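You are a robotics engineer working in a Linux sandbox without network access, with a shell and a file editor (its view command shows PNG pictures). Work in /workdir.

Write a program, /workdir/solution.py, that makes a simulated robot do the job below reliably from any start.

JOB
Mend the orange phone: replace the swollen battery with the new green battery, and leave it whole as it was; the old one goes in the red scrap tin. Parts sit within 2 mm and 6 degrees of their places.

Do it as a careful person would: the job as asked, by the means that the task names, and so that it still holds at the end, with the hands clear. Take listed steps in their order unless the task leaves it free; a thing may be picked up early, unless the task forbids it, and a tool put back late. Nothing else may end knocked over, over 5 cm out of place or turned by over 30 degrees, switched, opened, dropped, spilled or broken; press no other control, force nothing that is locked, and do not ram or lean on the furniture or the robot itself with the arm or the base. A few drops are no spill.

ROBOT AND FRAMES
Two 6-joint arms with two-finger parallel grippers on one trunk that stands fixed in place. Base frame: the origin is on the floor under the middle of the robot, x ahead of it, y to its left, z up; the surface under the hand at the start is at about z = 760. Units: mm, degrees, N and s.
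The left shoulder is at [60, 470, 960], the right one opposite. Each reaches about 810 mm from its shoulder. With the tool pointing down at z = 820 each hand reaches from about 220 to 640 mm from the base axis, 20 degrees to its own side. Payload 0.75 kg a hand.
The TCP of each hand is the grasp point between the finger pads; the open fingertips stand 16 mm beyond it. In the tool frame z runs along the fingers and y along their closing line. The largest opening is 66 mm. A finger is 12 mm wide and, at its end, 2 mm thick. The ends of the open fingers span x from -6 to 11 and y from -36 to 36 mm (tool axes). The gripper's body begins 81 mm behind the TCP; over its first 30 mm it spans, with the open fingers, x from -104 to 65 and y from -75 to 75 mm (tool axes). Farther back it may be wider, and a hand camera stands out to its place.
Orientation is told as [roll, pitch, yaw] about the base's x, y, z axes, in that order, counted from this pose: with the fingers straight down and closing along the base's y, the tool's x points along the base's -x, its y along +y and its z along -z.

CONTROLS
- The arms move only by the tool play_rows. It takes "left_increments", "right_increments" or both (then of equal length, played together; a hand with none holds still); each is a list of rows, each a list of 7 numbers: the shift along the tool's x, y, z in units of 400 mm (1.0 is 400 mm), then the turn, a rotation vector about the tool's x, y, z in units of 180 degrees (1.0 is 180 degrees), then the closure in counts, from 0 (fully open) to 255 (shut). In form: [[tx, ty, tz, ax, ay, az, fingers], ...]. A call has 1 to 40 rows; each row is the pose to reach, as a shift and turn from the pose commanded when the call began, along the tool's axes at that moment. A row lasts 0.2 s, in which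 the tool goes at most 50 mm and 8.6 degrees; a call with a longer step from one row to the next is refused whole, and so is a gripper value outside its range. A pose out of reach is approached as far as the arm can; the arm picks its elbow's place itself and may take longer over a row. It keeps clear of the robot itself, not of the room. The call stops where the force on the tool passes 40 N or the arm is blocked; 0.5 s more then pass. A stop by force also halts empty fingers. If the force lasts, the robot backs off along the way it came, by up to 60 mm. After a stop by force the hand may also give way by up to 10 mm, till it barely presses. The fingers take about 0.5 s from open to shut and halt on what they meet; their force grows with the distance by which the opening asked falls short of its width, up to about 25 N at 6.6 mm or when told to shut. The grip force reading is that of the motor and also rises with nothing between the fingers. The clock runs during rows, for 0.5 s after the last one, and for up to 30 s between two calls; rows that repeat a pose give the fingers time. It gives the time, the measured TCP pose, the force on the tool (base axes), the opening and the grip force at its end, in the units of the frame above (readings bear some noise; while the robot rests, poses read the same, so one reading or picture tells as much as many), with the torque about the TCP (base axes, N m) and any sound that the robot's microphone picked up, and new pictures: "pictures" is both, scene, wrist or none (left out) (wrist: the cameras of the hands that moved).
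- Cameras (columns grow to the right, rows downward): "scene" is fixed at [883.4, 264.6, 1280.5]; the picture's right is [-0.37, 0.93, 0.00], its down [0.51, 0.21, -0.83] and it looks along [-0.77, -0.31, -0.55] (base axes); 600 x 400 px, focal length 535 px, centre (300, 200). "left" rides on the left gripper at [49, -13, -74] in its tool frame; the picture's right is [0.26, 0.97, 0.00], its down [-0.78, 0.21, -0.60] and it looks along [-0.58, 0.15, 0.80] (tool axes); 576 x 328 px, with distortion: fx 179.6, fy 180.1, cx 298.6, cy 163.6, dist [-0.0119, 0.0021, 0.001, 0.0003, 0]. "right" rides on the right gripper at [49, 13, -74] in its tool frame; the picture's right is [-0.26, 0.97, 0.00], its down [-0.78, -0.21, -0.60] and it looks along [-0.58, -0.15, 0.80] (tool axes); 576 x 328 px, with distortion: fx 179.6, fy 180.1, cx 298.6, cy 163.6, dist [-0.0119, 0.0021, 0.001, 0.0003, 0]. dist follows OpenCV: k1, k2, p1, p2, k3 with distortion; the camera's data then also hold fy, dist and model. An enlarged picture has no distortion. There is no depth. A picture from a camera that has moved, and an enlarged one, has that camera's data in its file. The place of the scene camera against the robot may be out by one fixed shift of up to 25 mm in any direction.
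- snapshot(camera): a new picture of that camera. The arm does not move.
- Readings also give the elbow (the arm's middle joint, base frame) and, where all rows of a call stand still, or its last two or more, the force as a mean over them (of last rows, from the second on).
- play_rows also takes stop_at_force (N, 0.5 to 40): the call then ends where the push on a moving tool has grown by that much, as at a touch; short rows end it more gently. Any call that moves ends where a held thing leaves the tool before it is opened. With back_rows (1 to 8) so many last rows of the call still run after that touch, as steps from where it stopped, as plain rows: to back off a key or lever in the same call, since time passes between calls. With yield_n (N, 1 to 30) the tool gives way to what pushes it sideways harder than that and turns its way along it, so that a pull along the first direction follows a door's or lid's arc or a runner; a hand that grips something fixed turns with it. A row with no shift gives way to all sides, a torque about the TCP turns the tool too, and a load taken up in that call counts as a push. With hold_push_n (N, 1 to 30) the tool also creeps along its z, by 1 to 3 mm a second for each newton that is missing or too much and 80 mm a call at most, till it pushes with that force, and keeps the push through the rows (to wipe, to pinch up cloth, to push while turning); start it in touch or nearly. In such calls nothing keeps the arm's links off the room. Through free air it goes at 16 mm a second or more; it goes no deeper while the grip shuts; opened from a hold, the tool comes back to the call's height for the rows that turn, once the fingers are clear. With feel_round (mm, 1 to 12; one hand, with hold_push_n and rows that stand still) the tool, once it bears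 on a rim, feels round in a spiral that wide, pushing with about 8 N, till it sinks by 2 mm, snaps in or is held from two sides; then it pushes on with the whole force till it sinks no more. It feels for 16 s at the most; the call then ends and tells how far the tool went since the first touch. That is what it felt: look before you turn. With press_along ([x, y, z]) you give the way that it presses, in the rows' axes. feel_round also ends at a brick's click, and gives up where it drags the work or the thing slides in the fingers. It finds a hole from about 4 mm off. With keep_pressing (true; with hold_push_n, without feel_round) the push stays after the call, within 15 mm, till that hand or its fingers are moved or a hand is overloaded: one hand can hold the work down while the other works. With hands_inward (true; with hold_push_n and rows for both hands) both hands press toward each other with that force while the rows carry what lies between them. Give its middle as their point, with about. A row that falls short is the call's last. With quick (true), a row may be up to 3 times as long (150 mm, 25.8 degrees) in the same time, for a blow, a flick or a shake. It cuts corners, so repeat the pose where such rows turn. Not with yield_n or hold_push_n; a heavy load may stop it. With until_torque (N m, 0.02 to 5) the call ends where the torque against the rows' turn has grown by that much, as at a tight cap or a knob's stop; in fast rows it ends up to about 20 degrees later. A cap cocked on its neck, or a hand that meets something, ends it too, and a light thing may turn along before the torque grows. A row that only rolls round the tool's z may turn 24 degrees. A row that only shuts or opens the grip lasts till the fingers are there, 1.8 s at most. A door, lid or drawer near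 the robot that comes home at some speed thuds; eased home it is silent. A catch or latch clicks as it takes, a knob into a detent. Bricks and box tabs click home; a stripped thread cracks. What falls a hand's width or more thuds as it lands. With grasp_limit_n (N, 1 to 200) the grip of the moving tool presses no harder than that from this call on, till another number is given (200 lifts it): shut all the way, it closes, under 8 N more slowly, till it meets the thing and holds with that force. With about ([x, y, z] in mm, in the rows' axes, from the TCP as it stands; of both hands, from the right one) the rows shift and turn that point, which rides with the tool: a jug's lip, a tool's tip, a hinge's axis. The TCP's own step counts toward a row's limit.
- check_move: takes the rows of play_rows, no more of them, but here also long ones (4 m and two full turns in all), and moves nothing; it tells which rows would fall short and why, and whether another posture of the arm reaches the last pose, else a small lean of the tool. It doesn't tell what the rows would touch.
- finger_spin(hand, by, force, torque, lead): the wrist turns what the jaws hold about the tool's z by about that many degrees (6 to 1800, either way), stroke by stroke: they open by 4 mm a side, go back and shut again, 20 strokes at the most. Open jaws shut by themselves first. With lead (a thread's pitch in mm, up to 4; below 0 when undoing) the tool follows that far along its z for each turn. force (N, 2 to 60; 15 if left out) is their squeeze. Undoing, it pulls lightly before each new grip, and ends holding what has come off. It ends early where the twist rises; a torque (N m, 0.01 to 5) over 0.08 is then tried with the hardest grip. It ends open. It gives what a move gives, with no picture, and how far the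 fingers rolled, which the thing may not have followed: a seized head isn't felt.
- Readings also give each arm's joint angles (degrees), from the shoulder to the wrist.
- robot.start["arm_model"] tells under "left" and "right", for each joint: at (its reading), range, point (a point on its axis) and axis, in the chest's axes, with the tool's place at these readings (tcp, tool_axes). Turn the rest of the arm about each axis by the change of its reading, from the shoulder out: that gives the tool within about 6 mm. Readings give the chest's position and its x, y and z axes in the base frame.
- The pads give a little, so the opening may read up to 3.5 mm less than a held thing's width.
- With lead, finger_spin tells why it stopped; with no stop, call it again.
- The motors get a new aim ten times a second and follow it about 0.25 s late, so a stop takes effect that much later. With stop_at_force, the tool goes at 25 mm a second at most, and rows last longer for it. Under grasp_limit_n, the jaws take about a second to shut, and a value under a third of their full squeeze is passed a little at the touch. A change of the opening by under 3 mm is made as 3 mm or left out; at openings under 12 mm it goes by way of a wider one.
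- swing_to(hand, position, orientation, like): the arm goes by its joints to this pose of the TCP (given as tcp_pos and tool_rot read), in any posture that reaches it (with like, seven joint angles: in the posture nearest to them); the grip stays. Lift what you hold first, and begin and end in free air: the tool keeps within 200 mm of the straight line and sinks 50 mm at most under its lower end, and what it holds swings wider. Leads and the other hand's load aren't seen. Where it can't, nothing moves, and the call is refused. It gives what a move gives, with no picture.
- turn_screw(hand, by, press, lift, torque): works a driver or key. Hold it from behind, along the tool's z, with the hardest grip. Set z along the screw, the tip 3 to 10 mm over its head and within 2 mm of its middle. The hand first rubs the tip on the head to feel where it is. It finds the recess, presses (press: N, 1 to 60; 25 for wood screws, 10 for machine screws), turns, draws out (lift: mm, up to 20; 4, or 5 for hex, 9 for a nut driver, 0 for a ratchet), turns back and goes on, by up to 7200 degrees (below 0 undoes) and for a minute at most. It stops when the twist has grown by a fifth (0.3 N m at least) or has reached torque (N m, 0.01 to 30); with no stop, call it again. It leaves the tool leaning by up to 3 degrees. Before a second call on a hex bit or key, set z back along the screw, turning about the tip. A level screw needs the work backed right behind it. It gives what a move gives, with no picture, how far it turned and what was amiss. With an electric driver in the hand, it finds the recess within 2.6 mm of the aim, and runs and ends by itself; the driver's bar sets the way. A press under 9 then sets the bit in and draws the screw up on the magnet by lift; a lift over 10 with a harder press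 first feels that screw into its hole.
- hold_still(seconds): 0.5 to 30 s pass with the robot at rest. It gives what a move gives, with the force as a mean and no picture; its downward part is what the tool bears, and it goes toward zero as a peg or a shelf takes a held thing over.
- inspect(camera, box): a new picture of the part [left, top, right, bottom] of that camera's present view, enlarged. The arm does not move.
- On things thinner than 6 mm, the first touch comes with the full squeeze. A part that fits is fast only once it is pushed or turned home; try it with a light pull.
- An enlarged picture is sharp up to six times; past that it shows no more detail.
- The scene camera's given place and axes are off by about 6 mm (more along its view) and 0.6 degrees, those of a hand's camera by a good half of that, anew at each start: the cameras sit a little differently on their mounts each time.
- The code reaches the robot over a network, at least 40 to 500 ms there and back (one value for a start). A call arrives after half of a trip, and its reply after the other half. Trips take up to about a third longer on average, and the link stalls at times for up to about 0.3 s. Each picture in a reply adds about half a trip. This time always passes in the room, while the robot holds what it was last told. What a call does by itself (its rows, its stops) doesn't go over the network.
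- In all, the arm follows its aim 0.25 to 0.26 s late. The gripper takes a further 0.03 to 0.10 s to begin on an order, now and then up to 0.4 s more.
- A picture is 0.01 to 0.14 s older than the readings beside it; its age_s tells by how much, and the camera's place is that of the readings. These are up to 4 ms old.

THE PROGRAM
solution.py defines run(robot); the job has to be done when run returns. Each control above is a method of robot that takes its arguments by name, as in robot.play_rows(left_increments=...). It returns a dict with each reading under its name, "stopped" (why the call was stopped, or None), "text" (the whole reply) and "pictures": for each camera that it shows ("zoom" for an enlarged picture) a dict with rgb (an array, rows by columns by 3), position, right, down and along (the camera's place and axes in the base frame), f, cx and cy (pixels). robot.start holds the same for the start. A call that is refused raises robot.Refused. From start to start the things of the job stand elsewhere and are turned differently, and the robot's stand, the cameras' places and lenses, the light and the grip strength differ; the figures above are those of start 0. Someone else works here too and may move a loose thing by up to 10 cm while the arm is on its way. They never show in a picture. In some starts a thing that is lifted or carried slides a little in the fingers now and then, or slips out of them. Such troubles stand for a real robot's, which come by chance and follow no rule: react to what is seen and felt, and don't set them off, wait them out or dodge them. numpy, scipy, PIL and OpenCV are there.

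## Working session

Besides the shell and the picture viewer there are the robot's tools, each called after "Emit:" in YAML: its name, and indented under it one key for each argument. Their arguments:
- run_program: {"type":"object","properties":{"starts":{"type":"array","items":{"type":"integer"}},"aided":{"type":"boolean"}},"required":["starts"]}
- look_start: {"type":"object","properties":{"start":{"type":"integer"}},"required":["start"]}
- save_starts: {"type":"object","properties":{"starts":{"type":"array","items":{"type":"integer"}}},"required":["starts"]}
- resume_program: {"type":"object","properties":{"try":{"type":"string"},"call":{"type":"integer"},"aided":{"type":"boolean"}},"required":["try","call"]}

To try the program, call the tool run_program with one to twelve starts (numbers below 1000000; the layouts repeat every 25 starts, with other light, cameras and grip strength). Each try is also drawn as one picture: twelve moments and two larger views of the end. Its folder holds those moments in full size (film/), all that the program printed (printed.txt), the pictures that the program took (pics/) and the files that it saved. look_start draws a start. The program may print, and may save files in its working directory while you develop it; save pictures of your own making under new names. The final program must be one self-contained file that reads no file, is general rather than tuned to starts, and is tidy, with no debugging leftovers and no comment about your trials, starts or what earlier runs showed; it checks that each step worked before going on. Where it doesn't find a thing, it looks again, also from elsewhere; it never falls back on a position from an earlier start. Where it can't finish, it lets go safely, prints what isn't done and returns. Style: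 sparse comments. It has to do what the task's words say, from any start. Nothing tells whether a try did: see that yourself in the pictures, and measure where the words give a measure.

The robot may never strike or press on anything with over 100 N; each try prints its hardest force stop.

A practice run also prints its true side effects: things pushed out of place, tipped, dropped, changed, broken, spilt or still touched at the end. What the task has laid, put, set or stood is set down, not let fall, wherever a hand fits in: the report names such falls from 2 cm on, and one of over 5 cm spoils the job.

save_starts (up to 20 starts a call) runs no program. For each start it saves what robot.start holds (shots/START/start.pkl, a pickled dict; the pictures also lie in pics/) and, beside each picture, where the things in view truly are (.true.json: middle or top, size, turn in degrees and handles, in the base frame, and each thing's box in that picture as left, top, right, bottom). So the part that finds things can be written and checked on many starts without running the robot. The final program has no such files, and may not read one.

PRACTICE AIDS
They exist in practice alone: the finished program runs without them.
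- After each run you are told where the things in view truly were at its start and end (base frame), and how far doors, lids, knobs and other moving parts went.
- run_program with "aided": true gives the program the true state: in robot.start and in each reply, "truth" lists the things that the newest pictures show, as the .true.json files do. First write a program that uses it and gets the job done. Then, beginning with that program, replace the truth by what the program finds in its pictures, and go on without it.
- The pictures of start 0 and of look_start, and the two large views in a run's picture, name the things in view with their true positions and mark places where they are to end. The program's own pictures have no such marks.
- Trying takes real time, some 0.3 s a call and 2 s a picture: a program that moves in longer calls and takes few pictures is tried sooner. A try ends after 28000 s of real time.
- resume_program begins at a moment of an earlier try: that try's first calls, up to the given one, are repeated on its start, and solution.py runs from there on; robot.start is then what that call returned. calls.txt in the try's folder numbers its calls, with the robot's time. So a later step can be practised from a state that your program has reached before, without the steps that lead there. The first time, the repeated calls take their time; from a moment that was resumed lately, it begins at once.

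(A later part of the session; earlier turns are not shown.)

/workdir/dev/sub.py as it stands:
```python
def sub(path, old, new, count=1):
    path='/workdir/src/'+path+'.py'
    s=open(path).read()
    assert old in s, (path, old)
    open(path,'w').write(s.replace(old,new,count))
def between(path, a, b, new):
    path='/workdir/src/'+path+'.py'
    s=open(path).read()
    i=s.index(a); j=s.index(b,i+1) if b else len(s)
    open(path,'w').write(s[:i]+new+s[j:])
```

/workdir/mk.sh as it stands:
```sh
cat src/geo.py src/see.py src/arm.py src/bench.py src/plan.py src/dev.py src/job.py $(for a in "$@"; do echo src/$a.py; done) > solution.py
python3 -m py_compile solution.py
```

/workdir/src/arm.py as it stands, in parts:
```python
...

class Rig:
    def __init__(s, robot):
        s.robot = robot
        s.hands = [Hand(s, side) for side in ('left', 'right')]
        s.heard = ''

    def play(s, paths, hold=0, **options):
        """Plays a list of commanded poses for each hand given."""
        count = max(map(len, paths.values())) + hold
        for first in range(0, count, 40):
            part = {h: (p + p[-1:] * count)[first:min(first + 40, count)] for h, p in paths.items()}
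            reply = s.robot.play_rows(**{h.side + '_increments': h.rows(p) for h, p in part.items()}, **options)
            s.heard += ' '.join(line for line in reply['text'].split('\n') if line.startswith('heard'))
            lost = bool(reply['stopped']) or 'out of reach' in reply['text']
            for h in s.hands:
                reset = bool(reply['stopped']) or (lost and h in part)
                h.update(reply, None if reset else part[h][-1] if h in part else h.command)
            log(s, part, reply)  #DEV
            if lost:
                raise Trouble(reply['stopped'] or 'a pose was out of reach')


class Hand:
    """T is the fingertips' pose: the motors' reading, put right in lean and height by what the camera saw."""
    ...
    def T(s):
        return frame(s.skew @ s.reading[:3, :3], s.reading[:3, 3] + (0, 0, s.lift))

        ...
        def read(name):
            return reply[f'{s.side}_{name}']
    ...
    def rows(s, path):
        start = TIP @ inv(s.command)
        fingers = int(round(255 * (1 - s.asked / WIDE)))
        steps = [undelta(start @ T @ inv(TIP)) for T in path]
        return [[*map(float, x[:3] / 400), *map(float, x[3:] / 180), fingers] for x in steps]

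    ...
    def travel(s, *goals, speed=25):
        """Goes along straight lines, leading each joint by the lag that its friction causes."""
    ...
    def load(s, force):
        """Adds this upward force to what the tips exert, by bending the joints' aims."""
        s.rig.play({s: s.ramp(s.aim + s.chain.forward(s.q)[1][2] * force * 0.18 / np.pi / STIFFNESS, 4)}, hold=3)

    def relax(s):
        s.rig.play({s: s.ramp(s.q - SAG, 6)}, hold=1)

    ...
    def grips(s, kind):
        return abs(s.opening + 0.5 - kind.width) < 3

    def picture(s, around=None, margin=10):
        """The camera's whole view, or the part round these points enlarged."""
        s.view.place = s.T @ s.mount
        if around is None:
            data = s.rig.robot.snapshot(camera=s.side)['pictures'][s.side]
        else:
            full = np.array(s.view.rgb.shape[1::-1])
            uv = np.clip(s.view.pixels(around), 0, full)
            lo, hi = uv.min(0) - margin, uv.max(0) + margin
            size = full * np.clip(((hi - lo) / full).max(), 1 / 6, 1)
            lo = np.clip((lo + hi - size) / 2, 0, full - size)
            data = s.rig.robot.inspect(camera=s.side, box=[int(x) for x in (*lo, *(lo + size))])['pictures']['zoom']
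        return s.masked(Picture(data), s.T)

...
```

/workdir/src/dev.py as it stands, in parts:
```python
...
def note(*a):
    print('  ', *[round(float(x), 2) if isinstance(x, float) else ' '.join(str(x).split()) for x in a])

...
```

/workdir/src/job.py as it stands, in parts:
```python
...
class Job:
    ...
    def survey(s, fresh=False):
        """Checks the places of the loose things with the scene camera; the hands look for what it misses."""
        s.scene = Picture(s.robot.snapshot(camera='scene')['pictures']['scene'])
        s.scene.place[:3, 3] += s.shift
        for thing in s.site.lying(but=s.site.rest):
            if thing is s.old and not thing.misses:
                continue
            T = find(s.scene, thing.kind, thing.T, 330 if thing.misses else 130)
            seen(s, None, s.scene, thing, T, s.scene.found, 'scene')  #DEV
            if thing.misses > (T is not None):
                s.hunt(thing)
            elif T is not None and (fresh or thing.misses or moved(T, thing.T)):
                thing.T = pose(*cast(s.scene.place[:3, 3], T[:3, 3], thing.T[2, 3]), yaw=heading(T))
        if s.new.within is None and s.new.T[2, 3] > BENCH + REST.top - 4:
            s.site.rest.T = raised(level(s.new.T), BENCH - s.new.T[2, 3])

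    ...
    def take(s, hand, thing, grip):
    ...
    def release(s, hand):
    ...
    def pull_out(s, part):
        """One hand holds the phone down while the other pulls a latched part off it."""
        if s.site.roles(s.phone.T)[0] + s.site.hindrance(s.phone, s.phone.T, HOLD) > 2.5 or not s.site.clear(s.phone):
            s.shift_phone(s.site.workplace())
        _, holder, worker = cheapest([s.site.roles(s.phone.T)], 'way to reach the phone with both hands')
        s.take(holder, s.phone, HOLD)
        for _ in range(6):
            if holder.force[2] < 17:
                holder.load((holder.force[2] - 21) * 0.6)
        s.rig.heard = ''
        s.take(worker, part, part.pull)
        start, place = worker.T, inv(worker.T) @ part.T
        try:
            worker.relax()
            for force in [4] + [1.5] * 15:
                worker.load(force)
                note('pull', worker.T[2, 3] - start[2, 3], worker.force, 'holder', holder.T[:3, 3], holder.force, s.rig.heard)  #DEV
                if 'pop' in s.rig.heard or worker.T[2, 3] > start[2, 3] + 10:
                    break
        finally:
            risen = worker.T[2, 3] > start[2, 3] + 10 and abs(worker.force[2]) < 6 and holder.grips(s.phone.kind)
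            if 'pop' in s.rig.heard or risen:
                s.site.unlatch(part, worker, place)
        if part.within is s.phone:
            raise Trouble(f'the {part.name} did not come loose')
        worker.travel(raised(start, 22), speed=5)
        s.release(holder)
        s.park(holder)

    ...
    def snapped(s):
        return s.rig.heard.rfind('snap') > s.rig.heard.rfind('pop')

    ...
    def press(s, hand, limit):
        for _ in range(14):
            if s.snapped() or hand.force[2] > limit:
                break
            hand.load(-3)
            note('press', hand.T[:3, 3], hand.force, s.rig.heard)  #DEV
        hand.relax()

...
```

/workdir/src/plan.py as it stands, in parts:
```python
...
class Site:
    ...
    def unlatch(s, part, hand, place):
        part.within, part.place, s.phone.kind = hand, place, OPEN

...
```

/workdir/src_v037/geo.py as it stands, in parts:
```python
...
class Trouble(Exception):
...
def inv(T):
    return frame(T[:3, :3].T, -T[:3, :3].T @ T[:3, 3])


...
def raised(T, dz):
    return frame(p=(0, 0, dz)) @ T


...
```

```bash
cd /workdir && cut -c1-230 runs/041_start6/log.txt | head -120
```

```text
== find the things  (call 0, t 0.0)
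   truth: phone [345, 34, 767] y-9 t0 | new [451, -84, 779] y10 t0 | door [330, 36, 772] y-9 t0
CHECKPOINT stepfindthings 0
   left calibration [ 1. -5.4 0.3 -0. 0.4 0.4] 1.0
   right calibration [-5. 0.2 3.2 0. -0. 0.3] 1.0
   #11 left wide phone at [337.5 29.2 759.5 -0.4 -0.4 -9.9] tip [ 11.6 -14.2 61.7 0.6 0.5 0.4] [[0.86, 1.0], [0.84, 1.0]]
   #12 left zoom phone at [337.4 28.7 760.4 -2.9 0.9 -9.5] tip [ 10.2 -16.3 60.3 3.1 -0.8 -0.1] 0.98
   left skew [ 2.7 -1.4 -0.1] lift -1.02
   shift [-8.5 17.6 0. ]
== take off the door  (call 15, t 25.7)
   truth: phone [345, 34, 767] y-9 t0 | new [451, -84, 779] y10 t0 | door [330, 36, 772] y-9 t0
CHECKPOINT steptakedoor 15
   phone to [350. 30. 760. 0. 0. -90.]
   fetch phone left [0. 0. 2.5 0. 0. 0. ] 0.05
   #18 left wide phone at [340.4 31.3 760.1 -0.2 -0.3 -9. ] tip [-1.2 0.7 47. 0.5 0.3 -1.1] [[0.91, 0.93]]
   #19 left zoom phone at [340.2 31.2 760.2 -0.5 0.3 -9. ] tip [-1.5 0.4 46.9 0.8 -0.3 -1.1] 0.99
   left skew [ 3.2 -1.8 -0.1] lift -1.19
   left settled 1 [-0.1 0.1 0.2] [0. 0.1 0.1] F [ 0.6 -0.3 1.3]
   #22 left zoom phone at [340.8 31.2 760.1 0.2 0.1 -8.8] tip [-0.5 0.5 20. -0.2 0.1 -0.2] 0.96
   left settled 7 [-0.3 0.9 -0.3] [ 0.1 -0.1 -0.1] F [ 0.5 -0.8 0.6]
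   #30 left zoom phone at [341. 31.4 759.9 0.4 -0. -8.8] tip [-0.5 0.7 2.4 -0.1 0.1 -0.1] 0.93
   #32 left zoom phone at [341.1 32.5 759.8 0.6 -0.1 -8.9] tip [-0.5 -0.1 2.4 -0.3 0.2 -0.1] 0.95
   #35 left held phone at [350.5 30.6 794.5 -0.4 0.8 -89.9] tip [-0.5 -0.1 2.1 -0. -0.2 -0.1] 0.97
   left lowered 6 [ 1. -1.9 12. -0.6 -0.3 0.2] F [-0.8 2.9 6.5]
   #47 left wide phone at [351. 28.8 759.9 -0. 0.6 -90.3] tip [-1. 0.8 55.3 0.3 -0.7 0.1] [[0.91, 0.89]]
   #48 left zoom phone at [350.9 28.8 759.8 -0. 0.8 -90.3] tip [-1.2 0.9 55.4 0.3 -1. 0. ] 0.92
   left skew [ 2.3 -1.8 -0. ] lift -0.98
   #51 right wide phone at [364.8 25.4 769.7 -1.3 2. -94.6] tip [ 27.7 -13.5 39.3 1.1 29.7 4.9] [[0.81, 0.92]]
   #52 right zoom phone at [364.5 25.6 769.6 -3.1 2.5 -94.7] tip [ 27.6 -14.5 39.2 3.1 29.1 5.9] 1.0
   right skew [-2.7 -2.9 0. ] lift -9.08
   right settled 1 [-0. 0.1 0.9] [-0. -0.1 -0.1] F [0.9 0.1 2.1]
   #55 right zoom phone at [369.4 24.1 760.5 0. 0.2 -94.9] tip [30.5 -2.6 20.6 0.2 31.8 0.2] 1.0
   right settled 3 [-0.4 0.9 -0.2] [-0. 0.1 -0.2] F [-2. -2.3 0.6]
   #59 right zoom phone at [370.3 23.9 760.3 0. 0.2 -95.1] tip [29.4 0.2 3.4 -0.1 32. -0.1] 1.0
   #61 right zoom phone at [371.1 25.5 761.6 0.1 0.4 -94.9] tip [29.4 0. 3.3 0.1 32.4 -0. ] 0.99
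   #66 left wide phone at [358.3 26.8 763.6 0.9 0.4 -89.9] tip [ -6.3 13. 52.8 1. 21.3 175.4] [[0.93, 0.91]]
   #67 left zoom phone at [358.3 26.8 763.4 1.4 -0.3 -89.6] tip [ -5.6 13.6 52.9 1.7 20.6 175.3] 0.99
   left skew [ 2.6 -0.4 -0.1] lift -4.7
   left settled 0 [ 0.2 -0.1 2.3] [ 0.1 -0. -0.2] F [ 1.7 -1.4 0.4]
   #69 left zoom phone at [358.2 28.3 759.6 -0. 0.1 -89.3] tip [ -7.1 -1.2 22.7 -0. 21. 179.5] 0.94
   left settled 4 [ 0.7 0.1 -0.6] [0.1 0.2 0.2] F [-0.7 0.8 -1.1]
   #74 left zoom phone at [358.7 28.2 759.4 -0.1 0.2 -89.3] tip [ -8.7 -0.6 9.8 0.2 20.9 -179.8] 0.97
#75 t95.0 left at [358.3  36.9 769.3] lag [ -2.6   3.9 -14.2] F [ 0.7 -0.4 -0.1] q [ 48.9  36.7  93.8  27.9  34.6 118.9] aim [ 0.1 -1.  -0.1 -0.2 -0.3  0.1] open 47.1 ['heard: pop']
   #76 left zoom phone at [358.5 28.3 759.4 -0.1 0.1 -89.3] tip [ -8.6 -0.1 9.9 0.1 21. -179.8] 0.93
#78 t97.7 left at [358.6  37.1 769.7] lag [ -3.7   5.1 -15.6] F [-1.1  1.2 -5.1] q [ 48.9  36.6  93.8  27.6  34.7 119.1] aim [-0.  -0.9 -0.4  0.5 -0.1 -0.3] open 47.1 ['heard: snap']
   pull 0.38 [-1.1 1.2 -5.1] holder [369.1 -4.9 763.3] [ 0.5 0.8 24.1] heard: popheard: snap
   #86 left held door at [450.6 40.7 793.9 -0.4 0.5 -88.7] tip [ -8.8 -0.1 1.3 0. 21.3 179.8] 0.7
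   left lowered 0 [ 0.9 -1.8 21.1 -0.5 0.1 0.5] F [ 0.9 -0.2 10.3]
   #92 left wide door at [450.7 37.5 769.9 -0. 0.4 -89.6] tip [ -7.6 1.3 46.4 -0.1 22.6 -179.8] [[0.81, 0.81]]
   #93 left zoom door at [450.6 37.6 769.8 0. -0. -89.4] tip [ -7.2 1.4 46.6 -0. 22.1 180. ] 0.86
== put the swollen battery in the tin  (call 94, t 124.3)
   truth: phone [448, 40, 767] y270 t0 | new [451, -84, 779] y10 t0 | door [448, 55, 772] y270 t0
CHECKPOINT stepputtin 94
   #95 scene phone MOVED to [442.4 40.5 765.1 -0.7 0.5 -89.5] from [358.5 28.3 759.4 -0.1 0.1 -89.3] [[0.43, 0.69]]
   phone to [350. 40. 760. 0. 0. -80.]
   fetch phone left [ 0. 0. 3.4 0. -10. 0. ] 0.23
   #97 left wide phone NOT FOUND []
Trouble: the phone is not where it was
   at call 97 [('left', array([439. ,  37.7, 806.8]), 59.1, array([0.8, 0. , 1.6])), ('right', array([ 299.2, -279.9,  965.2]), 66.0, array([2.3, 2. , 0.7]))]
   truth: phone [448, 40, 767] y270 t0 | new [451, -84, 779] y10 t0 | door [448, 55, 772] y270 t0
   phone to [350. 40. 760. 0. 0. -80.]
   fetch phone left [ 0. 0. 4.2 0. -20. 0. ] 0.52
   #101 left wide phone NOT FOUND []
Trouble: the phone is not where it was
   at call 101 [('left', array([440.2,  37.8, 807.8]), 59.1, array([ 1.7, -0.7,  1.2])), ('right', array([ 299.2, -279.9,  965.2]), 66.0, array([ 1.9,  2.5, -0.9]))]
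   truth: phone [448, 40, 767] y270 t0 | new [451, -84, 779] y10 t0 | door [448, 55, 772] y270 t0
   hunt phone 380.0 70.0 []
   hunt phone 380.0 70.0 []
   hunt phone 280.0 70.0 []
   hunt phone 280.0 70.0 []
   hunt phone 380.0 -70.0 [[0.38, 0.72]]
   phone to [340. 50. 760. 0. 0. -80.]
   fetch phone left [ 0. 0. 3.4 0. 10. 0. ] 1.03
   #114 left wide phone NOT FOUND []
Trouble: the phone is not where it was
   at call 114 [('left', array([440.7,  34.2, 806.5]), 59.1, array([ 0.6, -0.9,  1.6])), ('right', array([ 299. , -280.5,  965. ]), 66.0, array([ 2.3,  2. , -0.8]))]
   truth: phone [448, 40, 767] y270 t0 | new [451, -84, 779] y10 t0 | door [448, 55, 772] y270 t0
   #116 scene phone MOVED to [441.9 40.1 764.1 -0.7 0.3 -89.4] from [440.5 35.1 757.8 -0.1 0.7 86.6] [[0.45, 0.68]]
   phone to [350. 40. 760. 0. 0. -80.]
   fetch phone left [ 0. 0. 3.4 0. -10. 0. ] 0.63
   #118 left wide phone NOT FOUND []
Trouble: the phone is not where it was
   at call 118 [('left', array([439.6,  37.1, 805.5]), 59.1, array([0.4, 0.2, 2. ])), ('right', array([ 299. , -280.5,  965. ]), 66.0, array([2.7, 1.7, 0. ]))]
   truth: phone [448, 40, 767] y270 t0 | new [451, -84, 779] y10 t0 | door [448, 55, 772] y270 t0
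   hunt phone 380.0 70.0 []
   hunt phone 380.0 70.0 []
   hunt phone 280.0 70.0 []
   hunt phone 280.0 70.0 []
   hunt phone 380.0 -70.0 [[0.38, 0.73]]
   phone to [320. 70. 760. 0. 0. -80.]
   fetch phone left [ 0. 0. 4.2 0. 20. 0. ] 1.0
   #131 left wide phone NOT FOUND []
Trouble: the phone is not where it was
   at call 131 [('left', array([440.7,  35.6, 807.3]), 59.1, array([ 1.4, -0.7,  1.6])), ('right', array([ 298.8, -280.2,  964.8]), 66.0, array([2.2, 1.4, 0.1]))]
   truth: phone [448, 40, 767] y270 t0 | new [451, -84, 779] y10 t0 | door [448, 55, 772] y270 t0
   #133 scene phone MOVED to [442. 40.2 764.4 -0.7 0.2 -89.4] from [440.4 35.4 757.6 -0.1 0.6 86.7] [[0.45, 0.69]]
   phone to [350. 40. 760. 0. 0. -80.]
   fetch phone left [0. 0. 2.5 0. 0. 0. ] 0.69
   #135 left wide phone NOT FOUND []
Trouble: the phone is not where it was
   at call 135 [('left', array([439.5,  37.1, 803.8]), 59.1, array([ 1.1, -1.7,  1.4])), ('right', array([ 298.8, -280.2,  964.8]), 66.0, array([ 2.4,  1.1, -0.6]))]
   truth: phone [448, 40, 767] y270 t0 | new [451, -84, 779] y10 t0 | door [448, 55, 772] y270 t0
   hunt phone 380.0 70.0 []
   hunt phone 380.0 70.0 []
   hunt phone 280.0 70.0 []
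   hunt phone 280.0 70.0 []
   hunt phone 380.0 -70.0 []
   hunt phone 380.0 -70.0 []
   hunt phone 280.0 -70.0 []
   hunt phone 280.0 -70.0 []
   hunt phone 380.0 200.0 []
   hunt phone 380.0 200.0 []
   hunt phone 280.0 200.0 []
   hunt phone 280.0 200.0 []
   hunt phone 380.0 -200.0 []
   hunt phone 380.0 -200.0 []
   hunt phone 280.0 -200.0 []
   hunt phone 280.0 -200.0 []
Trouble: the phone is not to be seen
   at call 162 [('left', array([299.6, 220.6, 965.3]), 66.0, array([-0.7,  0.5, -2.5])), ('right', array([ 299.8, -280.8,  966.1]), 66.0, array([ 0.8, -0.2, -1.6]))]
```

```bash
cd /workdir && cut -c1-230 runs/041_start7/log.txt | sed -n 1,130p
```

```text
== find the things  (call 0, t 0.0)
   truth: phone [330, 47, 767] y15 t0 | new [466, -98, 779] y-24 t0 | door [315, 43, 772] y15 t0
CHECKPOINT stepfindthings 0
   left calibration [-0.5 -2.2 0.3 -0.2 0.3 0. ] 1.0
   right calibration [-2.2 0.1 -1.8 -0.1 0.2 0.1] 1.0
   #11 left wide phone at [330.3 49.8 761.1 -0.1 -0.3 13.5] tip [ -0.3 -20.8 59.7 0.2 -0. 3. ] [[0.95, 0.91]]
   #12 left zoom phone at [330.2 49.8 760.9 0.9 -0.1 13.6] tip [ -0.4 -19.9 60.3 -0.7 -0.2 2.9] 0.95
   left skew [-0.9 -0.1 -0. ] lift -0.6
   #14 scene phone MOVED to [334.4 27.2 759.4 2.2 -0.6 16.3] from [330.4 48.9 760. 0. 0. 13.6] [[0.87, 0.87], [0.67, 0.86]]
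   shift [-3.5 21.3 0. ]
== take off the door  (call 15, t 26.2)
   truth: phone [330, 47, 767] y15 t0 | new [466, -98, 779] y-24 t0 | door [315, 43, 772] y15 t0
CHECKPOINT steptakedoor 15
   phone to [350. 30. 760. 0. 0. -90.]
   fetch phone left [0. 0. 2.5 0. 0. 0. ] 0.16
   #18 left wide phone at [329.7 48.5 760.3 -0.1 -0.1 13.5] tip [ 0.3 -0.1 46.4 0.2 -0.1 2.8] [[0.93, 0.88]]
   #19 left zoom phone at [329.6 48.5 760.1 -0. 0. 13.4] tip [ 0.3 -0. 46.6 0.2 -0.2 2.9] 0.97
   left skew [-0.8 -0.1 -0. ] lift -0.66
   left settled 1 [ 0.3 1.4 -1.4] [ 0.2 0. -0.1] F [0.6 0.1 1.4]
   #22 left zoom phone at [329.5 48.6 760.3 0.1 0.2 13.4] tip [ 0.3 1.3 18.3 0.1 -0.2 -0.1] 0.96
   left settled 11 [-0.8 0.1 0.9] [ 0.3 0.2 -0. ] F [ 0.7 -1.7 -1.8]
   #35 left zoom phone at [329.6 48.5 760. -0. 0.1 13.4] tip [-0.9 0.3 3.8 0.2 0. 0.1] 0.94
   left settled 2 [ 0.2 -0.8 0.4] [-0.4 -0. 0.2] F [ 0.2 -0.8 0.9]
   #38 left zoom phone at [329.1 48.3 760.5 -0.1 0.2 13.5] tip [ 0.8 -0.8 2.3 -0.3 -0. 0.1] 0.93
   #40 left zoom phone at [329.6 48.1 760.1 -0.1 0.1 13.4] tip [ 0.9 -0.1 1.8 -0.1 -0. 0.1] 0.93
   #43 left held phone at [352. 31.6 793.3 -0.1 0.4 -90. ] tip [ 0.9 -0.1 1.8 0. 0. 0.1] 0.91
   left lowered 1 [ 0.1 1.5 12.2 0.2 0. 0. ] F [-3.1 3.8 6.6]
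   #50 left wide phone at [351. 30.5 760.2 -0.2 -0. -89.5] tip [ 0.3 1.2 53.9 0.5 0.8 -0.4] [[0.92, 0.87]]
   #51 left zoom phone at [351. 30.6 760.2 0.3 0.2 -89.4] tip [ 0.2 1.7 53.9 -0. 0.6 -0.5] 0.94
   left skew [-1. 0.2 0. ] lift -0.85
   #54 right wide phone at [348.2 30. 760.2 1.7 -0.3 -85.4] tip [27.7 -0.1 49. -2. 32.6 -5. ] [[0.96, 0.91]]
   #55 right zoom phone at [348.3 30.2 760.4 2.3 -0.7 -85.4] tip [28.2 0.3 48.7 -2.8 32.9 -5.5] 1.0
   right skew [ 0.5 2.4 -0. ] lift -0.73
   right settled 1 [-0.2 0.2 0.2] [0.1 0.1 0.1] F [-0.5 -0.5 1. ]
   #58 right zoom phone at [345.8 30.3 759.9 0. 0.1 -85.2] tip [29.5 0.6 20.3 -0.1 32. -0.1] 1.0
   right settled 3 [-0.6 1. -0.5] [-0. 0. -0.5] F [2.4 2.7 0.5]
   #62 right zoom phone at [345.8 30.2 759.9 0. 0. -85.2] tip [29.3 1. 3. -0. 32. -0.5] 1.0
   #64 right zoom phone at [344.3 30.8 760.3 -0. 0. -85.4] tip [29.2 0. 2.7 0. 32. 0.2] 1.0
   #69 left wide phone at [346.7 25.7 759.5 -0. -0.8 -90.2] tip [ -12.8 -2.8 56.8 -0.2 20.1 -175.4] [[0.93, 0.94]]
   #70 left zoom phone at [346.6 25.5 759.4 -0.7 -0.8 -90.1] tip [ -12.9 -3.4 56.9 -0.9 20.1 -175.7] 1.0
   left skew [-0.2 -0.5 0. ] lift -0.1
   left settled 1 [-0.1 -1.9 -1. ] [ 0.1 -0.1 0.2] F [-1.6 1.5 0.7]
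   #73 left zoom phone at [347. 25.3 760.2 0. -0.1 -90.2] tip [ -8.9 2.2 18.9 -0.1 20.8 -179.8] 0.94
   left settled 10 [-0.3 0.3 0.2] [-0.1 0. 0. ] F [ 2.8 -3.3 -1.8]
   #84 left zoom phone at [346.5 25.7 759.8 0.1 0. -90.2] tip [ -7.3 0.2 10.7 0.1 21.2 -180. ] 1.0
   #86 left zoom phone at [346.8 25.5 759.8 0.1 0.1 -90.4] tip [ -6.6 -0. 11.9 -0.2 21.4 -179.9] 0.95
#88 t122.3 left at [346.7  31.7 772.2] lag [ -3.8   4.6 -10.8] F [-0.1  0.2 -0.3] q [ 51.1  36.9  92.9  23.   36.  123.6] aim [-0.1 -1.  -0.2  0.4 -0.3 -0.2] open 47.1 ['heard: pop']
   pull 0.48 [-0.1 0.2 -0.3] holder [346.3 -0.7 762.4] [ 2.9 5. 16.1] heard: pop
#89 t124.3 left at [341.1  35.1 772.9] lag [-11.2   7.5 -37.1] F [  4.3 -11.   -9.9] q [ 51.4  36.7  92.7  21.5  38.  125.8] aim [-0.5 -3.8 -0.4  0.1  0.5 -0.4] open 47.1 ['heard: snap']
   #96 left held door at [439.5 40.9 795.6 0.1 1.1 -90.2] tip [ -6.5 0.2 1.9 0. 22.1 179.9] 0.53
   left lowered 0 [-0.6 -0.9 22.5 -0.4 0.3 -0. ] F [-1.2 2.8 6.6]
   #102 left wide door at [439.9 40.1 767.2 0. 0.2 -90.4] tip [ -4.9 0.6 49.5 0.5 22.6 179.8] [[0.81, 0.81]]
   #103 left zoom door at [439.9 39.8 767.4 0.2 0.3 -90.4] tip [ -5.3 0.7 49.3 0.7 22.7 179.8] 0.92
== put the swollen battery in the tin  (call 104, t 151.9)
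   truth: phone [441, 40, 767] y-88 t0 | new [466, -98, 779] y-24 t0 | door [441, 55, 772] y-89 t0
CHECKPOINT stepputtin 104
   #105  scene phone NOT FOUND []
   #107 right wide phone NOT FOUND []
Trouble: the phone is not where it was
   at call 107 [('left', array([ 368.8,  219.3, 1064.3]), 66.0, array([ 0.9, -0.3, -1.3])), ('right', array([346.8,  -3.1, 809.7]), 59.0, array([0.3, 0.9, 1.5]))]
   truth: phone [441, 40, 767] y-88 t0 | new [466, -98, 779] y-24 t0 | door [441, 55, 772] y-89 t0
   #109  scene phone NOT FOUND []
   hunt phone 280.0 70.0 []
   hunt phone 280.0 70.0 []
   hunt phone 280.0 -70.0 [[0.3, 0.84]]
   phone to [340. 40. 760. 0. 0. -90.]
   fetch phone left [ 0. 0. 3.4 0. -10. 0. ] 0.22
   #117 left wide phone NOT FOUND []
Trouble: the phone is not where it was
   at call 117 [('left', array([433.4,  53.2, 805.2]), 59.0, array([0.8, 0. , 0.9])), ('right', array([ 299.4, -281.3,  965.6]), 66.0, array([ 1.7,  1.6, -0.4]))]
   truth: phone [441, 40, 767] y-88 t0 | new [466, -98, 779] y-24 t0 | door [441, 55, 772] y-89 t0
   #119  scene phone NOT FOUND []
   hunt phone 380.0 70.0 []
   hunt phone 380.0 70.0 []
   hunt phone 280.0 70.0 []
   hunt phone 280.0 70.0 []
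   hunt phone 380.0 -70.0 []
   hunt phone 380.0 -70.0 [[0.45, 0.65]]
   phone to [340. 50. 760. 0. 0. -80.]
   fetch phone left [ 0. 0. 3.4 0. 10. 0. ] 1.34
   #130 left wide phone NOT FOUND []
Trouble: the phone is not where it was
   at call 130 [('left', array([430.6,  43.8, 807.8]), 59.0, array([ 0.1, -0.3,  1.1])), ('right', array([ 298.1, -280.9,  965.7]), 66.0, array([2.3, 1.4, 0. ]))]
   truth: phone [441, 40, 767] y-88 t0 | new [466, -98, 779] y-24 t0 | door [441, 55, 772] y-89 t0
   #132  scene phone NOT FOUND []
   hunt phone 380.0 70.0 []
   hunt phone 380.0 70.0 []
   hunt phone 280.0 70.0 []
   hunt phone 280.0 70.0 []
   hunt phone 380.0 -70.0 [[0.45, 0.66]]
   phone to [320. 70. 760. 0. 0. -90.]
   fetch phone left [ 0. 0. 4.2 0. 20. 0. ] 1.44
   #143 left wide phone NOT FOUND []
Trouble: the phone is not where it was
   at call 143 [('left', array([430.4,  45.2, 809.9]), 59.0, array([ 0.1, -0.2,  1.6])), ('right', array([ 299.2, -280. ,  966.4]), 66.0, array([ 2.4,  2.1, -0.2]))]
   truth: phone [441, 40, 767] y-88 t0 | new [466, -98, 779] y-24 t0 | door [441, 55, 772] y-89 t0
   #145  scene phone NOT FOUND []
   hunt phone 380.0 70.0 []
   hunt phone 380.0 70.0 []
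   hunt phone 280.0 70.0 []
   hunt phone 280.0 70.0 []
   hunt phone 380.0 -70.0 [[0.45, 0.67]]
   phone to [ 330. 20. 760. 0. 0. -100.]
   fetch phone left [ 0. 0. 2.5 0. 0. 180. ] 1.74
   #156 left wide phone NOT FOUND []
Trouble: the phone is not where it was
   at call 156 [('left', array([430.8,  43.8, 808.8]), 59.0, array([ 1.3, -1. ,  1.7])), ('right', array([ 300.8, -279.4,  964.5]), 66.0, array([ 2.2,  2.1, -0.5]))]
   truth: phone [441, 40, 767] y-88 t0 | new [466, -98, 779] y-24 t0 | door [441, 55, 772] y-89 t0
   #158  scene phone NOT FOUND []
   hunt phone 380.0 70.0 []
   hunt phone 380.0 70.0 []
   hunt phone 280.0 70.0 []
   hunt phone 280.0 70.0 []
   hunt phone 380.0 -70.0 [[0.45, 0.66]]
   phone to [340. 50. 760. 0. 0. -80.]
   fetch phone left [ 0. 0. 3.4 0. 10. 0. ] 1.73
   #169 left wide phone NOT FOUND []
Trouble: the phone is not where it was
   at call 169 [('left', array([430.7,  43.5, 809.5]), 59.0, array([ 1.4, -0.8,  0.1])), ('right', array([ 301.5, -280.8,  965.4]), 66.0, array([2.6, 1.4, 0.6]))]
   truth: phone [441, 40, 767] y-88 t0 | new [466, -98, 779] y-24 t0 | door [441, 55, 772] y-89 t0
   #171  scene phone NOT FOUND []
   hunt phone 380.0 70.0 []
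   hunt phone 380.0 70.0 []
   hunt phone 280.0 70.0 []
   hunt phone 280.0 70.0 []
   hunt phone 380.0 -70.0 [[0.46, 0.66]]
   phone to [ 330. 20. 760. 0. 0. -100.]
   fetch phone left [ 0. 0. 3.4 0. -10. 180. ] 1.99
   #182 left wide phone NOT FOUND []
Trouble: the phone is not where it was
```

```bash
cd /workdir && for r in runs/035_* runs/036_* runs/037_* runs/041_*; do echo $r; grep -E "^   pull|heard: (pop|snap)'" $r/log.txt | cut -c1-200 | sed 's/ q \[.*open/ open/' | head -14; done
```

```text
runs/035_start0
runs/036_start1
#66 t112.6 left at [451.8  26.8 770.6] lag [-3.8  4.2 -9.7] F [-2.6  2.9 -0.8] open 47.1 ['heard: pop']
   pull 1.48 [-2.6 2.9 -0.8] holder [439.8 -1.8 764.1] [-0.7 -0.7 15. ] heard: pop
#113 t188.3 left at [453.6  30.7 768.5] lag [-1.5  0.2 -6.6] F [ 3.1 -2.9  0.1] open 33.0 ['heard: pop']
   pull 3.83 [-1.5 1.5 -0.6] holder [441. -1.1 762.4] [ 1.8 1.9 22.1] heard: pop
#191 t296.0 right at [448.   38.4 772.3] lag [ 2.4 10.5 22.9] F [ 0.9  1.5 10.6] open 32.7 ['heard: snap']
#262 t386.0 left at [454.1  32.  771.1] lag [  9.1 -21.   38.4] F [-0.2 -1.3 20.5] open 47.1 ['heard: snap']
runs/036_start2
#69 t115.1 left at [441.4  79.8 771.9] lag [-4.1  4.2 -7.9] F [-2.4  2.3  0. ] open 47.0 ['heard: pop']
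   pull 1.58 [-2.4 2.3 0. ] holder [437.6 45.4 763.2] [-0.6 -0.1 19.4] heard: pop
#124 t197.3 left at [441.8  83.5 770.1] lag [-1.5  1.4 -1.2] F [-2.8  2.8  0.2] open 32.8 ['heard: pop']
   pull 2.88 [-2.4 3. -0.5] holder [438.1 46.1 763.2] [-1.3 -1. 20.7] heard: pop
#191 t292.3 left at [441.3  83.5 771.3] lag [ 6.5 -9.1 20.8] F [-1.6  0.9 15.2] open 32.8 ['heard: snap']
#240 t357.0 left at [441.4  81.2 771.5] lag [12.3 -9.1 25. ] F [ 0.8 -0.5 17.1] open 47.0 ['heard: snap']
runs/036_start3
   pull 0.1 [ 0.1 0.6 -1.5] holder [350.9 31.6 762.6] [ 0.6 1.2 19.8] 
   pull 0.1 [ 0.4 -0.1 -2.6] holder [350.9 31.6 762.6] [ 0.9 0.8 20.1] 
#70 t88.4 left at [349.9  64.4 772.2] lag [ -5.2   6.7 -10.9] F [-2.3  4.5 -0.4] open 47.0 ['heard: pop']
   pull 1.83 [-2.3 4.5 -0.4] holder [351. 31.4 762.6] [ 1.1 1.6 19.5] heard: pop
#120 t155.6 left at [349.7  65.  769. ] lag [-1.9  1.6 -2.8] F [ 0.1 -0.2 -1.5] open 32.9 ['heard: pop']
   pull 1.33 [-0.5 0.8 -1.7] holder [350.3 28.5 762.6] [ 3.6 5.2 19. ] heard: pop
#207 t258.0 right at [353.7  73.7 774. ] lag [ 8.4  8.5 23.2] F [-1.4 -2.9 15. ] open 0.0 ['heard: snap']
#246 t301.9 left at [353.   62.9 768.9] lag [ 10.1 -18.3  27.7] F [ 0.5 -1.6 19.4] open 47.0 ['heard: snap']
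runs/036_start5
   pull 0.26 [ 0.2 -1.2 -8.4] holder [296.4 -23.7 763.4] [ 0.3 0.9 19.1] 
#85 t100.4 left at [305.7   7.7 771.8] lag [ -3.6   6.2 -21.7] F [-1.1  2.  -1.5] open 47.0 ['heard: pop']
   pull 1.96 [-1.1 2. -1.5] holder [296.5 -23.8 763.3] [-0.1 0.8 18.1] heard: pop
#138 t162.9 left at [304.1  13.8 766.5] lag [ -1.7   2.5 -14.9] F [-0.9  1.9 -0.4] open 33.0 ['heard: pop']
   pull 2.18 [-1.2 2.5 -1.1] holder [296.4 -21.4 762.5] [-2.8 -4.2 19.2] heard: pop
#194 t231.1 right at [309.   16.9 769.6] lag [ 9.1  8.6 22.3] F [ 1.8  2.  14.4] open 33.0 ['heard: snap']
#238 t277.6 left at [310.6  16.  771.2] lag [ 12.7 -18.1  20.1] F [ 1.9 -2.7 19.2] open 47.0 ['heard: snap']
runs/037_start16
#71 t104.5 left at [411.5  46.1 771.7] lag [-3.3  4.3 -8.2] F [-2.   2.5 -1.3] open 47.0 ['heard: pop']
   pull 1.58 [-2. 2.5 -1.3] holder [413.6 9.1 762.9] [ 0.7 0.1 19.8] heard: pop
#117 t173.4 left at [413.1  48.9 770.2] lag [-3.9  3.8 -8.1] F [-2.5  2.5 -1.3] open 32.8 ['heard: pop']
   pull 1.6 [-2.5 2.5 -1.3] holder [414.6 9.4 762.3] [ 0.5 0.5 21.2] heard: pop
#250 t351.1 right at [414.3  53.1 773. ] lag [ 6.8  8.9 21.1] F [ 1.3  1.4 10.3] open 32.7 ['heard: snap']
#303 t419.6 left at [412.4  53.5 773.1] lag [ 8.1 -8.  21.2] F [ 0.2 -0.3 12.1] open 47.0 ['heard: snap']
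runs/037_start20
   pull 0.06 [-0.4 -0.1 -6.8] holder [313. -73.7 764.6] [ 1.3 0.5 18.4] 
   pull 0.15 [-0.6 -0.1 -9.9] holder [313. -73.7 764.7] [ 1.1 1.6 21. ] 
   pull 0.15 [-0.5 -0.5 -7.9] holder [313. -73.7 764.7] [ 0.7 0.8 17.7] 
#79 t108.5 left at [322.3 -36.3 771.9] lag [ -4.4   8.8 -20.7] F [-2.6  4.1 -2.8] open 46.9 ['heard: pop']
   pull 2.3 [-2.6 4.1 -2.8] holder [313.2 -74.1 764.5] [-0.3 -0.8 21.7] heard: pop
#137 t189.4 left at [321.  -33.4 770.1] lag [ -2.7   5.  -12.8] F [-1.3  1.7 -1.2] open 32.9 ['heard: pop']
   pull 1.87 [-1.3 1.7 -1.2] holder [312.3 -74.2 763.3] [ 2.5 1.5 20.4] heard: pop
#194 t265.2 right at [324.4 -35.8 767.9] lag [ 6.4  9.1 20. ] F [ 0.2  1.5 13.6] open 32.9 ['heard: snap']
#249 t328.9 left at [323.9 -32.1 771.9] lag [ 11.8 -14.6  28.4] F [ 0.   0.3 18.9] open 46.9 ['heard: snap']
runs/037_start23
   pull 0.1 [ 0.6 -1. -0.4] holder [425.8 43.7 763.9] [ 3. 3.7 20.3] 
#78 t103.2 left at [443.2  71.8 773.2] lag [ -4.2   4.3 -15.6] F [-1.8  2.4 -0.8] open 47.0 ['heard: pop']
   pull 2.64 [-1.8 2.4 -0.8] holder [426. 43.4 763.8] [ 3.2 4.1 19.6] heard: pop
#122 t164.7 left at [443.   75.9 770. ] lag [ -4.1   3.9 -13.3] F [-1.8  1.7 -1.2] open 32.7 ['heard: pop']
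   pull 2.22 [-1.8 1.7 -1.2] holder [426.2 44.8 763.7] [ 1. 0.4 18.3] heard: pop
#289 t366.2 left at [441.8  76.1 766.8] lag [ 6.5 -8.4 14.3] F [ 1.6 -1.6 13. ] open 32.7 ['heard: snap']
#340 t422.1 left at [439.5  76.1 771.8] lag [  9.6 -10.7  16.1] F [ 1.8 -2.1 14. ] open 47.0 ['heard: snap']
runs/037_start4
#78 t97.2 left at [345.7  59.4 770. ] lag [ -2.2   1.7 -13.5] F [-1.4  1.8  0.7] open 47.0 ['heard: pop']
   pull 1.5 [-1.1 1.4 -0.1] holder [354.7 26. 762.3] [ 2.5 2.8 20.2] heard: pop
#134 t168.1 left at [343.1  57.7 768.5] lag [ -1.    1.6 -12.3] F [-2.3  1.3  2.6] open 32.8 ['heard: pop']
   pull 1.3 [-1.8 2.1 -1.3] holder [352.3 23.8 760.2] [ 1.4 1.8 21.3] heard: pop
#250 t300.9 left at [331.9  56.5 769. ] lag [ 6.5 -6.  11.6] F [ 0.9 -1.7 12.2] open 32.8 ['heard: snap']
#299 t346.0 left at [343.   62.5 771.9] lag [  7.4 -10.2   9.5] F [ 0.5 -2.1 12.9] open 47.0 ['heard: snap']
runs/037_start6
#74 t95.5 left at [355.8  33.3 769.2] lag [-1.7  2.4 -9.9] F [-1.2  1.8 -0.8] open 47.1 ['heard: pop']
   pull 2.3 [-1.2 2. -0.7] holder [366.4 -8.7 763.5] [ 1.5 2. 21.5] heard: pop
#123 t160.6 left at [352.7  36.  769.1] lag [ -3.4   4.8 -13.8] F [-1.4  1.3 -1.1] open 32.7 ['heard: pop']
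   pull 2.1 [-1.4 1.3 -1.1] holder [363.6 -7.7 761.9] [ 1.6 2.4 19.1] heard: pop
runs/037_start7
#56 t78.8 right at [320.3  51.  773.7] lag [ -2.5  -4.8 -12. ] F [-1.7 -2.7 -1. ] open 47.1 ['heard: pop']
   pull 3.26 [-1.7 -2.7 -1. ] holder [356.3 58. 763.1] [ 2.5 -1.4 20. ] heard: pop
#107 t157.2 right at [320.1  48.3 770.5] lag [-0.5 -2.  -5.8] F [-0.8  0.2  0.9] open 32.8 ['heard: pop']
   pull 3.68 [ 0. 0.7 -1.6] holder [358.2 56.9 762.9] [ 1.7 -2.6 19.3] heard: pop
#337 t467.2 right at [319.   47.3 767.3] lag [ 4.   6.1 10.7] F [-0.   0.9 10.6] open 32.8 ['heard: snap']
runs/037_start8
   pull 0.16 [-0.3 1. -3.8] holder [323.5 4.4 762.4] [-2.4 -3.5 17.4] 
   pull 0.58 [-1.3 1.6 -9.5] holder [323.6 4.3 762.4] [-2.1 -2.8 16.9] 
#78 t101.5 left at [328.8  31.9 772.2] lag [ -4.6   7.3 -19.2] F [-2.7  3.6 -1.8] open 47.0 ['heard: pop']
   pull 2.18 [-2.7 3.6 -1.8] holder [324.1 4.4 762.3] [-2.7 -3. 17.6] heard: pop
#138 t176.2 left at [326.2  33.8 767.8] lag [ -3.4   5.2 -16.3] F [-0.  -0.5 -1.8] open 32.8 ['heard: pop']
   pull 0.48 [-0. -0.5 -1.8] holder [323.3 5. 762.8] [ 1.5 1.8 19.8] heard: pop
#266 t320.6 right at [328.5  46.6 769.7] lag [ 8.3 15.  29.7] F [ 0.6  1.4 17.1] open 32.8 ['heard: snap']
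#326 t381.6 left at [325.1  44.5 772.2] lag [ 13.2 -17.5  25.7] F [ 1.3 -1.6 20.5] open 47.0 ['heard: snap']
runs/037_start9
   pull 0.15 [-0.8 -1.1 -6.2] holder [435.7 77.1 762.6] [ 4.1 5.6 21. ] 
   pull 0.15 [-1.5 0.5 -7. ] holder [435.7 77.1 762.6] [ 3.8 4.4 21.6] 
#75 t99.4 left at [433.8 108.8 772.2] lag [ -6.3   5.6 -18.5] F [-1.6  1.5 -1.6] open 47.1 ['heard: pop']
   pull 1.96 [-1.6 1.5 -1.6] holder [436. 76.9 762.5] [ 3.5 5. 20.1] heard: pop
#126 t165.2 left at [436.6 114.1 769.4] lag [ -4.2   4.  -14. ] F [-2.2  1.4 -1. ] open 32.8 ['heard: pop']
   pull 1.83 [-2.2 1.4 -1. ] holder [439.6 79.2 762.5] [-0.9 -0.8 20.3] heard: pop
#189 t240.2 left at [432.4 115.1 772.4] lag [ 9.5 -4.8 17.5] F [ 0.1  0.  18.9] open 32.8 ['heard: snap']
#271 t329.1 left at [437.  115.3 769.9] lag [ 9.9 -5.5  9.6] F [ 1.3 -1.1 10.9] open 47.1 ['heard: snap']
runs/041_start23
#28 t41.0 left at [453.4  97.8 762.8] lag [ -0.6   4.1 -11.3] F [ 0.7 -0.3  0.7] open 47.2 ['heard: pop']
#40 t56.6 left at [430.8  57.2 763. ] lag [-0.6  1.  -6.2] F [ 0.8 -0.9 -0.1] open 58.3 ['heard: snap']
   pull 0.1 [-1.9 0.3 -2.8] holder [413.4 30.7 764.5] [ 0.6 0.2 22. ] 
#81 t104.1 left at [429.9  59.  773.2] lag [ -5.1   4.9 -15.8] F [-3.1  3.5 -1.9] open 47.0 ['heard: pop']
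   pull 2.6 [-3.1 3.5 -1.9] holder [413.6 30.5 764.4] [ 0.3 0.3 20.8] heard: pop
#134 t173.3 left at [429.7  62.4 769.6] lag [ -3.9   3.9 -13.9] F [-0.9  1.2 -1. ] open 32.7 ['heard: pop']
   pull 1.8 [-0.9 1.2 -1. ] holder [412.6 29.8 762.7] [ 1.4 2.3 21.2] heard: pop
#228 t283.9 right at [421.5  72.6 768.8] lag [ 9.5  8.9 22.1] F [ 1.   0.9 13.3] open 32.7 ['heard: snap']
#277 t335.6 left at [429.7  64.6 770.9] lag [ 6.2 -8.8 12.9] F [ 2.  -2.1 11.8] open 47.0 ['heard: snap']
runs/041_start4
#80 t98.8 left at [328.8  56.4 771.6] lag [ -3.2   4.7 -17. ] F [-1.7  2.  -1.1] open 47.0 ['heard: pop']
   pull 1.88 [-1.7 2. -1.1] holder [336. 23.3 761.8] [ 2.7 6.7 19.5] heard: pop
#136 t166.8 left at [326.5  59.  768.5] lag [ -1.1   1.7 -12.3] F [-1.9  1.4  0.2] open 32.8 ['heard: pop']
   pull 1.17 [-1.7 2.9 -1.3] holder [334.7 23. 761.7] [ 1. 0.4 22.4] heard: pop
#218 t265.5 right at [320.8  73.2 768.2] lag [2.9 6.4 7.5] F [ 0.4  1.1 11.5] open 0.0 ['heard: snap']
#259 t312.4 left at [327.2  54.7 770.3] lag [  9.8 -13.2  14. ] F [ 0.6 -2.1 16.7] open 47.0 ['heard: snap']
runs/041_start6
#75 t95.0 left at [358.3  36.9 769.3] lag [ -2.6   3.9 -14.2] F [ 0.7 -0.4 -0.1] open 47.1 ['heard: pop']
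#78 t97.7 left at [358.6  37.1 769.7] lag [ -3.7   5.1 -15.6] F [-1.1  1.2 -5.1] open 47.1 ['heard: snap']
   pull 0.38 [-1.1 1.2 -5.1] holder [369.1 -4.9 763.3] [ 0.5 0.8 24.1] heard: popheard: snap
runs/041_start7
#88 t122.3 left at [346.7  31.7 772.2] lag [ -3.8   4.6 -10.8] F [-0.1  0.2 -0.3] open 47.1 ['heard: pop']
   pull 0.48 [-0.1 0.2 -0.3] holder [346.3 -0.7 762.4] [ 2.9 5. 16.1] heard: pop
#89 t124.3 left at [341.1  35.1 772.9] lag [-11.2   7.5 -37.1] F [  4.3 -11.   -9.9] open 47.1 ['heard: snap']grep: runs/035_start0/log.txt: No such file or directory
```

```bash
cd /workdir && cat dev/sub.py && cat > /tmp/e1.py <<'EOF'
exec(open('/workdir/dev/sub.py').read())
sub('arm', """class Rig:
    def __init__(s, robot):
        s.robot = robot
        s.hands = [Hand(s, side) for side in ('left', 'right')]
        s.heard = ''
""", """class Rig:
    \"\"\"Both hands; `catches` counts the latches heard to take, less those heard to let go.\"\"\"

    def __init__(s, robot):
        s.robot, s.catches = robot, 0
        s.hands = [Hand(s, side) for side in ('left', 'right')]

    def call(s, control, **arguments):
        reply = getattr(s.robot, control)(**arguments)
        heard = ' '.join(line for line in reply['text'].split('\\n') if line.startswith('heard'))
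        s.catches += heard.count('snap') - heard.count('pop')
        if heard and control != 'play_rows': note('HEARD in', control, heard)  #DEV
        return reply
""")
sub('arm', """            reply = s.robot.play_rows(**{h.side + '_increments': h.rows(p) for h, p in part.items()}, **options)
            s.heard += ' '.join(line for line in reply['text'].split('\\n') if line.startswith('heard'))
""", """            reply = s.call('play_rows', **{h.side + '_increments': h.rows(p) for h, p in part.items()}, **options)
""")
sub('arm', "s.rig.robot.snapshot(camera=s.side)", "s.rig.call('snapshot', camera=s.side)")
sub('arm', "s.rig.robot.inspect(camera=s.side, box", "s.rig.call('inspect', camera=s.side, box")
sub('job', "s.robot.snapshot(camera='scene')", "s.rig.call('snapshot', camera='scene')")
between('job', "        s.rig.heard = ''\n        s.take(worker, part, part.pull)", "        s.release(holder)", """        s.rig.catches = 0
        s.take(worker, part, part.pull)
        start, place, gap = worker.T, inv(worker.T) @ part.T, (worker.T - holder.T)[2, 3]

        def parted():
            return (worker.T - holder.T)[2, 3] > gap + 10 and holder.grips(s.phone.kind)

        try:
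            worker.relax()
            for force in [4] + [1.5] * 15:
                worker.load(force)
                if s.rig.catches < 0:
                    worker.travel(raised(start, 22), speed=5)
                note('pull', worker.T[2, 3] - start[2, 3], worker.force, 'holder', holder.T[:3, 3], holder.force, s.rig.catches)  #DEV
                if parted() or not (worker.grips(part.kind) and holder.grips(s.phone.kind)):
                    break
        finally:
            if parted() and worker.grips(part.kind) or s.rig.catches < 0 and not worker.grips(part.kind):
                s.site.unlatch(part, worker, place)
        if part.within is s.phone:
            raise Trouble(f'the {part.name} did not come loose')
""")
sub('job', "        return s.rig.heard.rfind('snap') > s.rig.heard.rfind('pop')", "        return s.rig.catches > 0")
sub('job', "hand.force, s.rig.heard)  #DEV", "hand.force, s.rig.catches)  #DEV")
sub('job', "        s.rig.heard = ''\n        try:\n            s.line_up", "        s.rig.catches = 0\n        try:\n            s.line_up")
EOF
python3 /tmp/e1.py; grep -n "heard" src/job.py src/arm.py; sed -n '/def pull_out/,/def shift_phone/p' src/job.py
```

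```text
def sub(path, old, new, count=1):
    path='/workdir/src/'+path+'.py'
    s=open(path).read()
    assert old in s, (path, old)
    open(path,'w').write(s.replace(old,new,count))
def between(path, a, b, new):
    path='/workdir/src/'+path+'.py'
    s=open(path).read()
    i=s.index(a); j=s.index(b,i+1) if b else len(s)
    open(path,'w').write(s[:i]+new+s[j:])
src/arm.py:93:    """Both hands; `catches` counts the latches heard to take, less those heard to let go."""
src/arm.py:101:        heard = ' '.join(line for line in reply['text'].split('\n') if line.startswith('heard'))
src/arm.py:102:        s.catches += heard.count('snap') - heard.count('pop')
src/arm.py:103:        if heard and control != 'play_rows': note('HEARD in', control, heard)  #DEV
    def pull_out(s, part):
        """One hand holds the phone down while the other pulls a latched part off it."""
        if s.site.roles(s.phone.T)[0] + s.site.hindrance(s.phone, s.phone.T, HOLD) > 2.5 or not s.site.clear(s.phone):
            s.shift_phone(s.site.workplace())
        _, holder, worker = cheapest([s.site.roles(s.phone.T)], 'way to reach the phone with both hands')
        s.take(holder, s.phone, HOLD)
        for _ in range(6):
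            if holder.force[2] < 17:
                holder.load((holder.force[2] - 21) * 0.6)
        s.rig.catches = 0
        s.take(worker, part, part.pull)
        start, place, gap = worker.T, inv(worker.T) @ part.T, (worker.T - holder.T)[2, 3]

        def parted():
            return (worker.T - holder.T)[2, 3] > gap + 10 and holder.grips(s.phone.kind)

        try:
            worker.relax()
            for force in [4] + [1.5] * 15:
                worker.load(force)
                if s.rig.catches < 0:
                    worker.travel(raised(start, 22), speed=5)
                note('pull', worker.T[2, 3] - start[2, 3], worker.force, 'holder', holder.T[:3, 3], holder.force, s.rig.catches)  #DEV
                if parted() or not (worker.grips(part.kind) and holder.grips(s.phone.kind)):
                    break
        finally:
            if parted() and worker.grips(part.kind) or s.rig.catches < 0 and not worker.grips(part.kind):
                s.site.unlatch(part, worker, place)
        if part.within is s.phone:
            raise Trouble(f'the {part.name} did not come loose')
        s.release(holder)
        s.park(holder)

    def shift_phone(s, goal):
```

```bash
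cd /workdir && sh mk.sh
```

```text
(no output)
```

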